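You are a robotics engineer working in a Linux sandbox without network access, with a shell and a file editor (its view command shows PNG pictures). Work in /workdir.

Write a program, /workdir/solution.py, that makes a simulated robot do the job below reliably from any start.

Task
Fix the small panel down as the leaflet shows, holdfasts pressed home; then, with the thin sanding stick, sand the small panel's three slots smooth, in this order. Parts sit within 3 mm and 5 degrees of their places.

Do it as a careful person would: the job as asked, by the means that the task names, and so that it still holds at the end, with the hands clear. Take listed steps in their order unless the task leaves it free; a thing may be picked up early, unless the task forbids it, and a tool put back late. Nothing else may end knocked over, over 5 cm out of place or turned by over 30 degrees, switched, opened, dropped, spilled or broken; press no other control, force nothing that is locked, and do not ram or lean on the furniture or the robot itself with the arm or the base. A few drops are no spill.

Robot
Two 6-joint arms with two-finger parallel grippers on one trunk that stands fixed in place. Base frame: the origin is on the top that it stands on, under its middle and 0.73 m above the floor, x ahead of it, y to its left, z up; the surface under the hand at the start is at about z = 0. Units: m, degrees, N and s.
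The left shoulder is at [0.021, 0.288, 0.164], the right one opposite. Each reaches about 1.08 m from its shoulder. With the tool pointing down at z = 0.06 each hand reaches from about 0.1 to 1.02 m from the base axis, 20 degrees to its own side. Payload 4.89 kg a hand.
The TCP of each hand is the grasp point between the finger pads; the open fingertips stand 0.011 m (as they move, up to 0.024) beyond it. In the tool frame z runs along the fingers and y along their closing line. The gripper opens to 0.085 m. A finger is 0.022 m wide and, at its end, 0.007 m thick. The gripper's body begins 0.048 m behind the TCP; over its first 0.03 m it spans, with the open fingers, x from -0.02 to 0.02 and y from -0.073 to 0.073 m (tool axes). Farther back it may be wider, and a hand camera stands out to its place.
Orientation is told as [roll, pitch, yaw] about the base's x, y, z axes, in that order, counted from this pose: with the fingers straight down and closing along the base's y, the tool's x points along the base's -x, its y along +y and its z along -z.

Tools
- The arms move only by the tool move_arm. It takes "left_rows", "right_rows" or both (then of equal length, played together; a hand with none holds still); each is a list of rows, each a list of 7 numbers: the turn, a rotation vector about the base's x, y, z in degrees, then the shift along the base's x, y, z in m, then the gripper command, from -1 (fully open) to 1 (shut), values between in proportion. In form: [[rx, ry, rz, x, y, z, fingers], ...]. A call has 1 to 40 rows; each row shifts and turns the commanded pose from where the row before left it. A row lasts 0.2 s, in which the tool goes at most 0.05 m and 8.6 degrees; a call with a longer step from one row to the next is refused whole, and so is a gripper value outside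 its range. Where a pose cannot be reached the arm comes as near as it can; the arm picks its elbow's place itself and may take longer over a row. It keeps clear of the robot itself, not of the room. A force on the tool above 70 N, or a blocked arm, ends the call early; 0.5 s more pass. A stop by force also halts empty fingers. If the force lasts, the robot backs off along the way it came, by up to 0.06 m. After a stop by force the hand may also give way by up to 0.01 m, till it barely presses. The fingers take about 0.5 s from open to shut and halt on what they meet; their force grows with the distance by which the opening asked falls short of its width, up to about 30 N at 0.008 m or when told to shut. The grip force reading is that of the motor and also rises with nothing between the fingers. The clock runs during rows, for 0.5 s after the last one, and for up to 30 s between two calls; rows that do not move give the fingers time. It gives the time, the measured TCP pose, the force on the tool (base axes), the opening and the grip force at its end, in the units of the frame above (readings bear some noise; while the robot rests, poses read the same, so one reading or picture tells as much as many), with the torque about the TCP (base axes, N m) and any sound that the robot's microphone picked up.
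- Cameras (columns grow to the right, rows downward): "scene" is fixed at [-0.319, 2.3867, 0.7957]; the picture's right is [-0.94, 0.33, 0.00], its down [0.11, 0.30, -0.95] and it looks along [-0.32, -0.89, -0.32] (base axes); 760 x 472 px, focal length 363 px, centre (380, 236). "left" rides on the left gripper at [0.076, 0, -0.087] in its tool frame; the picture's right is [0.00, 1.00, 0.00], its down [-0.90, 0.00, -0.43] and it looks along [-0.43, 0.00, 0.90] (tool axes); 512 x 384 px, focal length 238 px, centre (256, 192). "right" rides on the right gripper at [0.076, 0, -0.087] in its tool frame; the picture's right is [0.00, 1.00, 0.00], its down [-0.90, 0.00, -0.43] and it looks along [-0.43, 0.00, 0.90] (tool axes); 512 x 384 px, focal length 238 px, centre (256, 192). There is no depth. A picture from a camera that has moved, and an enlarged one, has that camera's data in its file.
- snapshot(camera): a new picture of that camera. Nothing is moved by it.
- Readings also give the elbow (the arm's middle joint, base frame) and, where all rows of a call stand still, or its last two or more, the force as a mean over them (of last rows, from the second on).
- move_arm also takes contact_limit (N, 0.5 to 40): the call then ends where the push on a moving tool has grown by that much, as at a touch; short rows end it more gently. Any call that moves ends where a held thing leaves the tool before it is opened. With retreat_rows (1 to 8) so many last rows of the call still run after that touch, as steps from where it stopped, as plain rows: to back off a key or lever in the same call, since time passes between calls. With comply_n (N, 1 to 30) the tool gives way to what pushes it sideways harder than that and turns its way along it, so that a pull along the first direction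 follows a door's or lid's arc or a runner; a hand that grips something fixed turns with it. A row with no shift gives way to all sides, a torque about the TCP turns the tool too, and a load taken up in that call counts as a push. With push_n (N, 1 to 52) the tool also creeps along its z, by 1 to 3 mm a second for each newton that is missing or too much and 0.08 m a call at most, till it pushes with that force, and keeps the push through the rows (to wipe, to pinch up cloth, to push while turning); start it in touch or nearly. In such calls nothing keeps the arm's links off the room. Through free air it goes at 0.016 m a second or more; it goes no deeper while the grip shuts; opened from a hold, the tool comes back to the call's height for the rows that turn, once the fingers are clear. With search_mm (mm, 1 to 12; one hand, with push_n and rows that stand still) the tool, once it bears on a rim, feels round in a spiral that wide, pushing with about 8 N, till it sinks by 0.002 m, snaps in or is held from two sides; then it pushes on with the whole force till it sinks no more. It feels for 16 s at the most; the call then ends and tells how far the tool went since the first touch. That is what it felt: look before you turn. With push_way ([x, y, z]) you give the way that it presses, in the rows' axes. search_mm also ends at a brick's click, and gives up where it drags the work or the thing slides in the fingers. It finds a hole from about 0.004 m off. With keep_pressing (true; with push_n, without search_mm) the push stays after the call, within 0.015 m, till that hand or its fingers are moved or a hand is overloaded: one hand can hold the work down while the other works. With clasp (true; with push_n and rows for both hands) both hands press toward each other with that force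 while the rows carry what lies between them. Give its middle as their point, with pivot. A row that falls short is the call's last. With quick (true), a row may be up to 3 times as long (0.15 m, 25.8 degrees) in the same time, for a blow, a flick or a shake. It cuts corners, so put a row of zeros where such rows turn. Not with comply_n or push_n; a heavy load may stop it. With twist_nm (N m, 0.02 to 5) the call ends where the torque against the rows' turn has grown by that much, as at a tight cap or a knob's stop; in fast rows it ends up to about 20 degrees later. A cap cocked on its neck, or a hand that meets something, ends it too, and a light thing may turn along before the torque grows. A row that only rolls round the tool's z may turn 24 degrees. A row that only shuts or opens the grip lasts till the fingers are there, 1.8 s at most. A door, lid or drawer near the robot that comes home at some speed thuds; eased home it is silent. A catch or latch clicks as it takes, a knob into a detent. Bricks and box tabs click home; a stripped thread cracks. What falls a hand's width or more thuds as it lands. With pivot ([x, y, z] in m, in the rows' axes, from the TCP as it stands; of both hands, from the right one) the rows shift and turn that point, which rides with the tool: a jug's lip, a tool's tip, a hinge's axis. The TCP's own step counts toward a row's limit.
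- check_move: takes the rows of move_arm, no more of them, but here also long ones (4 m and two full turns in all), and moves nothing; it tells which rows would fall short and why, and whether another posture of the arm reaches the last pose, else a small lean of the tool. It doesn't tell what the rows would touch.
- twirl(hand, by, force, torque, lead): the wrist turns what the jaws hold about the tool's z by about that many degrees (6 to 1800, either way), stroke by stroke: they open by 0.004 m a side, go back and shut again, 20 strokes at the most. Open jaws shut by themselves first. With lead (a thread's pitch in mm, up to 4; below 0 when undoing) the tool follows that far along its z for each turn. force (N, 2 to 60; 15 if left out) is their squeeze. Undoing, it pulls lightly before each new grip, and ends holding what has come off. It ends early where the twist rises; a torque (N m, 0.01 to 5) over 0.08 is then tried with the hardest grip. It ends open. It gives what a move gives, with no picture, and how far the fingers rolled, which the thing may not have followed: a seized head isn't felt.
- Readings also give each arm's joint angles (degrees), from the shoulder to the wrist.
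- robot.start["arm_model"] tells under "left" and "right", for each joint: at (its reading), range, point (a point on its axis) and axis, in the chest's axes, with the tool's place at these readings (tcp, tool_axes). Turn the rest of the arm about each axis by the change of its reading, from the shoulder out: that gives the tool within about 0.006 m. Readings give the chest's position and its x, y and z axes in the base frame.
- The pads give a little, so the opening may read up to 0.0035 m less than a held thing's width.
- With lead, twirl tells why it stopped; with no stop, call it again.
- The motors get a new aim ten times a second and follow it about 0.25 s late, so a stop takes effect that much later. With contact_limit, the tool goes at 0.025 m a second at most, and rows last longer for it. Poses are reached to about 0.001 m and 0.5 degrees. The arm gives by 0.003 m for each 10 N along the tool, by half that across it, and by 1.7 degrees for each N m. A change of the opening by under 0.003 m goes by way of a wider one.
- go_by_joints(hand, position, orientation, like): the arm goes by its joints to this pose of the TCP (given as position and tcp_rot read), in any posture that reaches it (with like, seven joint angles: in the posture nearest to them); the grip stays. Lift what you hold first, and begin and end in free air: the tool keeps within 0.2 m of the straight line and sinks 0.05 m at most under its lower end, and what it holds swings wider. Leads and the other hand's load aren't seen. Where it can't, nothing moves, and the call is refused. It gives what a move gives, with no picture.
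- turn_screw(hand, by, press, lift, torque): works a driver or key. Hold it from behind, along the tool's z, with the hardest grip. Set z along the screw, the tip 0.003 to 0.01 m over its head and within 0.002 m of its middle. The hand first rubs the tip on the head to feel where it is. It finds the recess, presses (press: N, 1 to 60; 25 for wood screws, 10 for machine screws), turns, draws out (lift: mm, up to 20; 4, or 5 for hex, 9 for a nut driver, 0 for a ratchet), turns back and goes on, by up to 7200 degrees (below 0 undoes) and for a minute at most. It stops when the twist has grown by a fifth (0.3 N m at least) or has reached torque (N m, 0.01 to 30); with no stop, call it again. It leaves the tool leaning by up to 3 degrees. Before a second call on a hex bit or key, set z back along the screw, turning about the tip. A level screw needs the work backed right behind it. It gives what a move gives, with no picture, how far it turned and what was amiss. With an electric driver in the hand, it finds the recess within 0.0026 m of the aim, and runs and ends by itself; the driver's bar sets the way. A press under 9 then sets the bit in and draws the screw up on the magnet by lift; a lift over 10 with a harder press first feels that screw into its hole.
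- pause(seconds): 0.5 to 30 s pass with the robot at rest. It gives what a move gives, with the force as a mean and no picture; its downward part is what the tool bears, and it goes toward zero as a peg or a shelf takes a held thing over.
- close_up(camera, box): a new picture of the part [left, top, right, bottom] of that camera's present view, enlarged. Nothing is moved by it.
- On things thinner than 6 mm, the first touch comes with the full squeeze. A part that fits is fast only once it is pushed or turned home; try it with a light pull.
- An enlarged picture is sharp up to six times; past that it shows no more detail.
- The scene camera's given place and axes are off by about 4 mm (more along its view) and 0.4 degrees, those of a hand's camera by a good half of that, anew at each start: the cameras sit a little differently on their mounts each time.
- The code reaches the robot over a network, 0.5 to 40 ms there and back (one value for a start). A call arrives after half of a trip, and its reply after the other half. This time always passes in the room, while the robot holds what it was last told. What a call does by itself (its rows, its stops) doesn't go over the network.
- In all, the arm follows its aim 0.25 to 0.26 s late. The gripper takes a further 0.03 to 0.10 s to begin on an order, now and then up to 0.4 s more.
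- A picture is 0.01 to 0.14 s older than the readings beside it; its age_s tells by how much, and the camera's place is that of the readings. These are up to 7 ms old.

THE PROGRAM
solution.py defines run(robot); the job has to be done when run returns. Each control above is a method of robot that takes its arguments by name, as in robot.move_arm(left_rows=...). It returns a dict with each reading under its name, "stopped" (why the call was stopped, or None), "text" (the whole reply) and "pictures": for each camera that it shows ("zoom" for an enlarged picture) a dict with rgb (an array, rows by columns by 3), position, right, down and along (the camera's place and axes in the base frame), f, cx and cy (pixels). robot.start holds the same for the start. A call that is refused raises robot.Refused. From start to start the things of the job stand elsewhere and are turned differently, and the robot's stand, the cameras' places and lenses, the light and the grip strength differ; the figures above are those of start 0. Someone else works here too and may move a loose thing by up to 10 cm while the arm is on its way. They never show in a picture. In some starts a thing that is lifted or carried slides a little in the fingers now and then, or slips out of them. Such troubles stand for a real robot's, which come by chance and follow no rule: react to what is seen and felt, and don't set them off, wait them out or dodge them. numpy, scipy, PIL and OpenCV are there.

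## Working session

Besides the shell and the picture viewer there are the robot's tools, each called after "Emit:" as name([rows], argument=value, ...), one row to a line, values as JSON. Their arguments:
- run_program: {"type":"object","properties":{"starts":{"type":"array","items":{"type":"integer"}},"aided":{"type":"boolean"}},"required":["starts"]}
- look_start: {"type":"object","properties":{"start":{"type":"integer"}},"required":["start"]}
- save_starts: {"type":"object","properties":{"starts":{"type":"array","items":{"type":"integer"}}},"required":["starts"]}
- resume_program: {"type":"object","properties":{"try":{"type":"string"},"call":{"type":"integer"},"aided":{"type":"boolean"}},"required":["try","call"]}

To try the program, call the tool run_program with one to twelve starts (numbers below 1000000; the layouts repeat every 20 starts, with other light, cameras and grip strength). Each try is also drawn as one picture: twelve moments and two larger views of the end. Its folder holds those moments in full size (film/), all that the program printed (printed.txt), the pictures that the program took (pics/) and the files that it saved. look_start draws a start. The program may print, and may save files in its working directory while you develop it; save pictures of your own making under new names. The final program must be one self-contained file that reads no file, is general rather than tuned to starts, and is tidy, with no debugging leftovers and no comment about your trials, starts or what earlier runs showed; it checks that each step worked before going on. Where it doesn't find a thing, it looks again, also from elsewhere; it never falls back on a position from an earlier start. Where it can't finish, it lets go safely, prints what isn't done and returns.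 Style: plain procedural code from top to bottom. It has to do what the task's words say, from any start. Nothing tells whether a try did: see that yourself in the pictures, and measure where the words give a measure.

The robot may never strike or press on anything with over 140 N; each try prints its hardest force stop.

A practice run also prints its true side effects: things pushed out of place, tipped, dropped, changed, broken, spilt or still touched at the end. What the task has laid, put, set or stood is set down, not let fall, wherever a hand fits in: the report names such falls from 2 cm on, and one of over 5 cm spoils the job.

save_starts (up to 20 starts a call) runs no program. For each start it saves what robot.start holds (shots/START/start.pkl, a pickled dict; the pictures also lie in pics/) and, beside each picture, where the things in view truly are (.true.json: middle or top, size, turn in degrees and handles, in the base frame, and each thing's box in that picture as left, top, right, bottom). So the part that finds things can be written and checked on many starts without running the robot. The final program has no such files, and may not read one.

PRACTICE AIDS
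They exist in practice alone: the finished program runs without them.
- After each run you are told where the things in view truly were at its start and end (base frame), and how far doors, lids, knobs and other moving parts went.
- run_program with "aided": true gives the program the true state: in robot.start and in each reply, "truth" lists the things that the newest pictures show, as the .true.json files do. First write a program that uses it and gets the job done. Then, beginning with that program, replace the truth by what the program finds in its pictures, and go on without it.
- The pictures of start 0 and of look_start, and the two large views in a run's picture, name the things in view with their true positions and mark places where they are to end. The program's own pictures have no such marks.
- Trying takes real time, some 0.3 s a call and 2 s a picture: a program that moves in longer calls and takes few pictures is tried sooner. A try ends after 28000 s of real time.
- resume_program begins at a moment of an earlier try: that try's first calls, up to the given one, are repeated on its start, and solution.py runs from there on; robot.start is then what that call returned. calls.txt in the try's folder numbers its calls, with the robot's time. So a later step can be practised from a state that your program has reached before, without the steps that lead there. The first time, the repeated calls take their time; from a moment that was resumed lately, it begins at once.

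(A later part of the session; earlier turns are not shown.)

View /workdir/v/a.png

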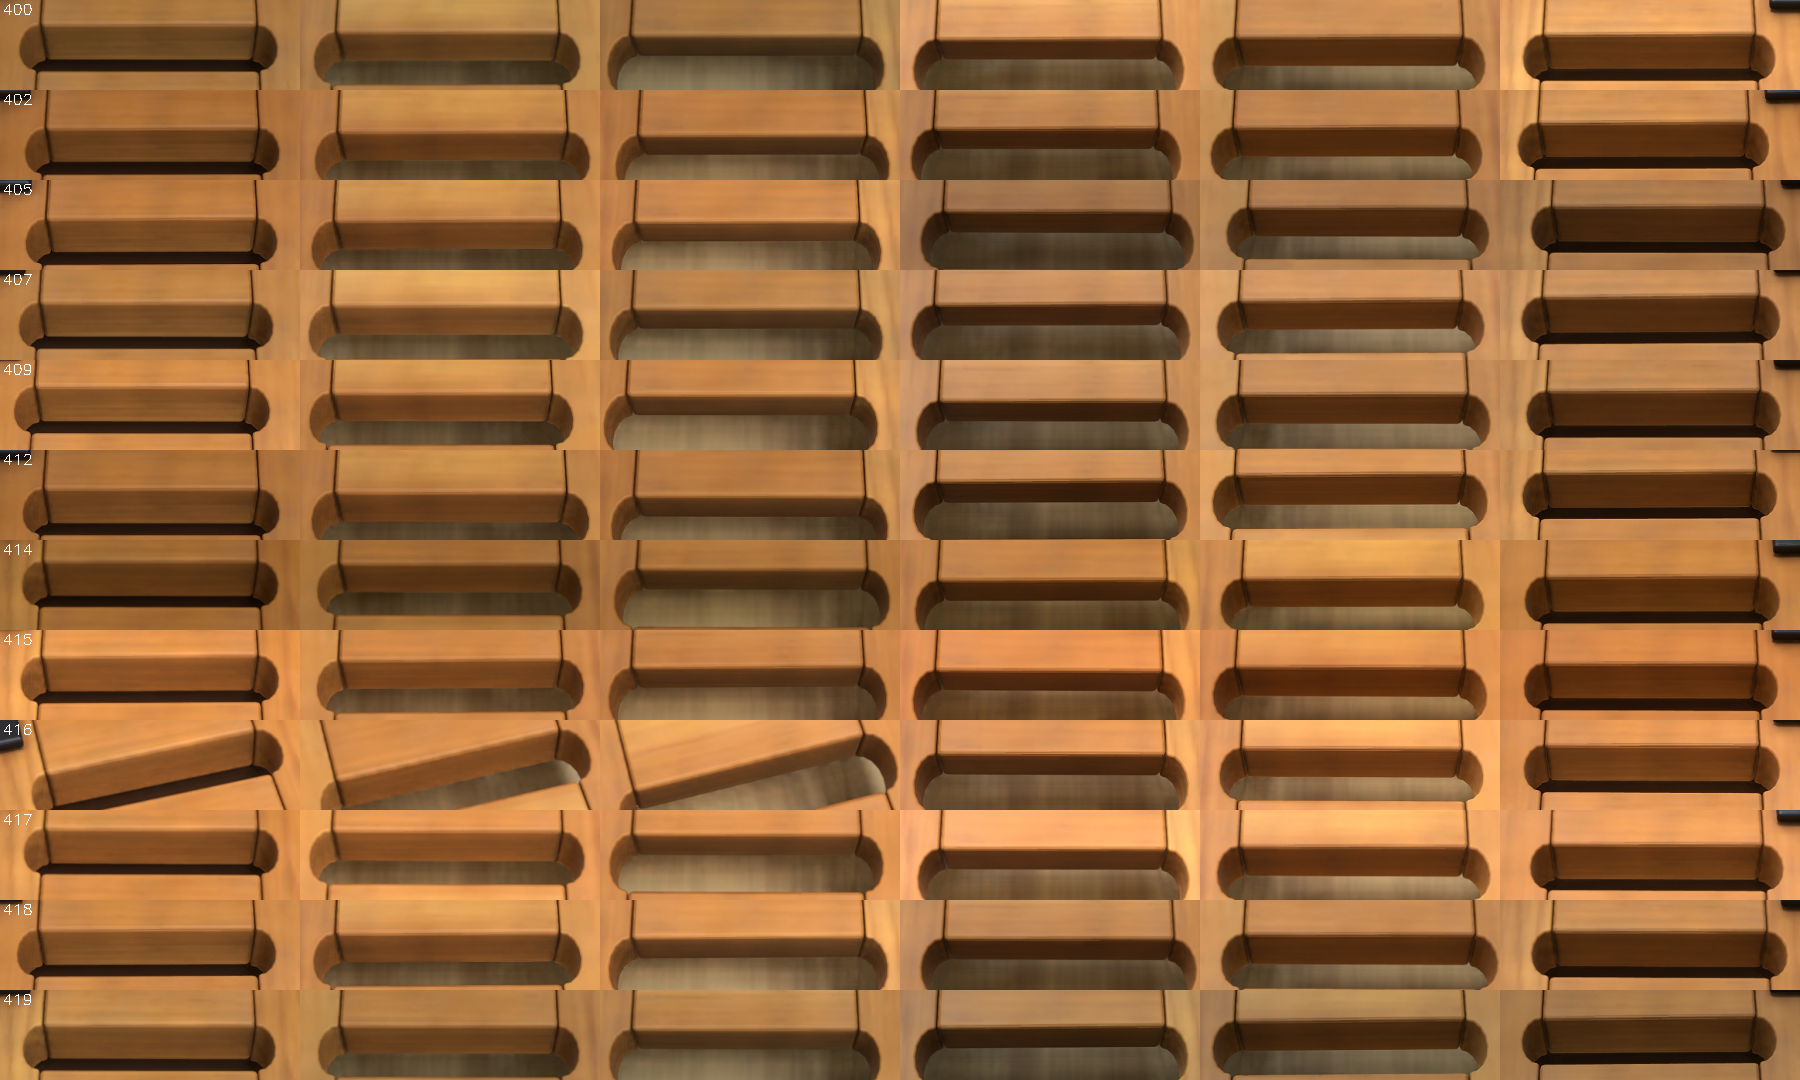

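View /workdir/runs/037_start414/film.png

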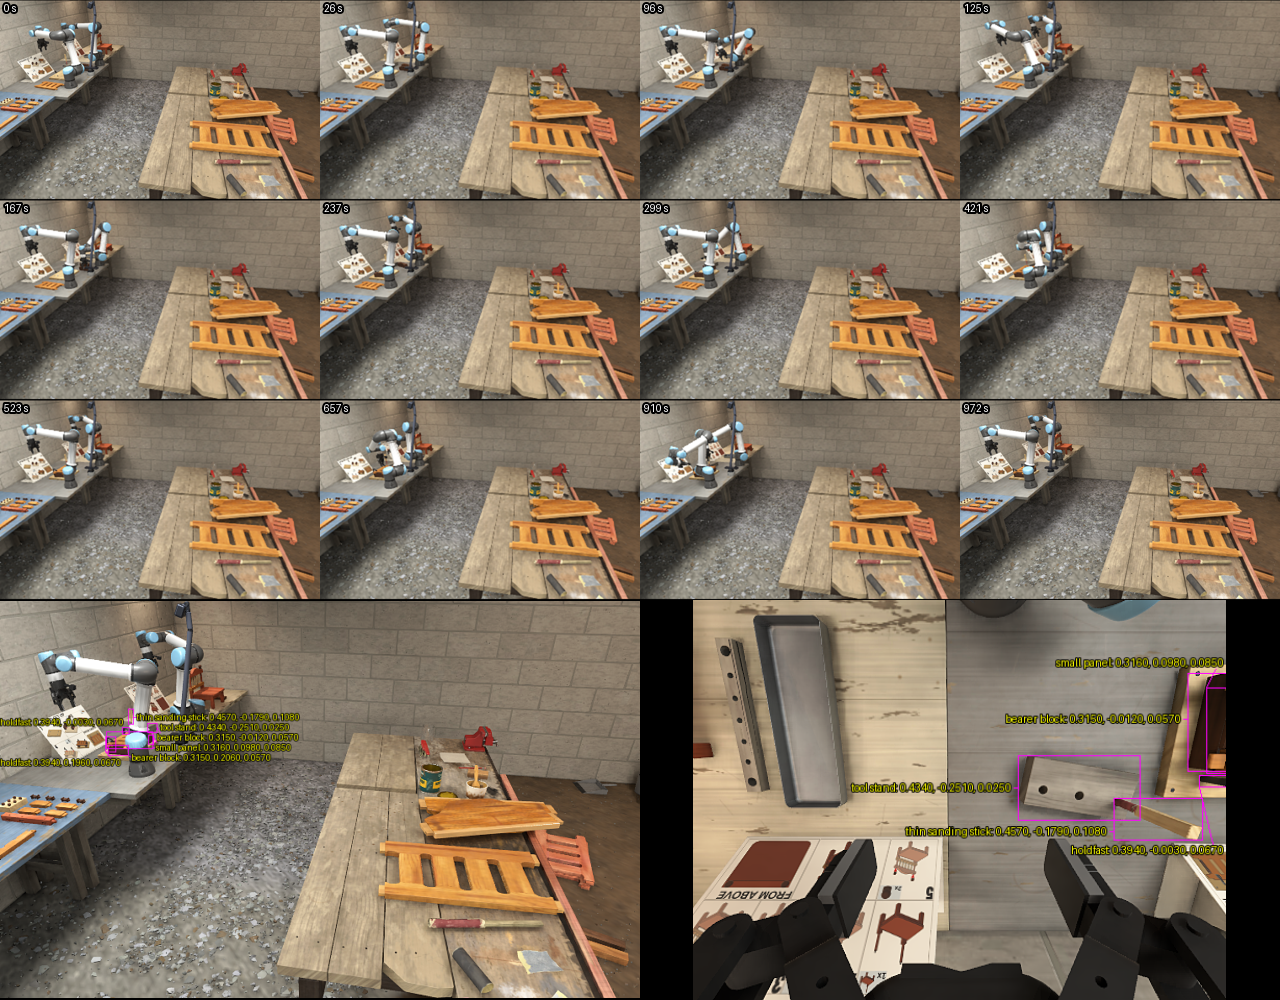

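```bash
cd /workdir && F=$(ls runs/03[017]_*/printed.txt); echo tries $(echo $F | wc -w); echo done $(grep -l "^The panel is fixed" $F | wc -l); echo slips $(cat $F | grep -c "left the tool\|slipped out") in $(grep -l "left the tool\|slipped out" $F | wc -l); echo touches in $(grep -l "touched something" $F | wc -l); cat $F | grep Trying | grep -v "left the tool\|slipped out" | sort | uniq -c; cmp solution.py runs/037_start400/solution.py && echo "solution.py is the tested file"
```

```text
tries 36
done 36
slips 20 in 10
touches in 7
      5 Trying again, because the block is not where it was.
      3 Trying again, because the fingers touched something on their way to the block.
      3 Trying again, because the fingers touched something on their way to the holdfast.
      1 Trying again, because the fingers touched something on their way to the panel.
      2 Trying again, because the holdfast is not between the fingers.
      1 Trying again, because the left hand cannot reach that far.
      2 Trying again, because the left hand has no free way.
solution.py is the tested file
```

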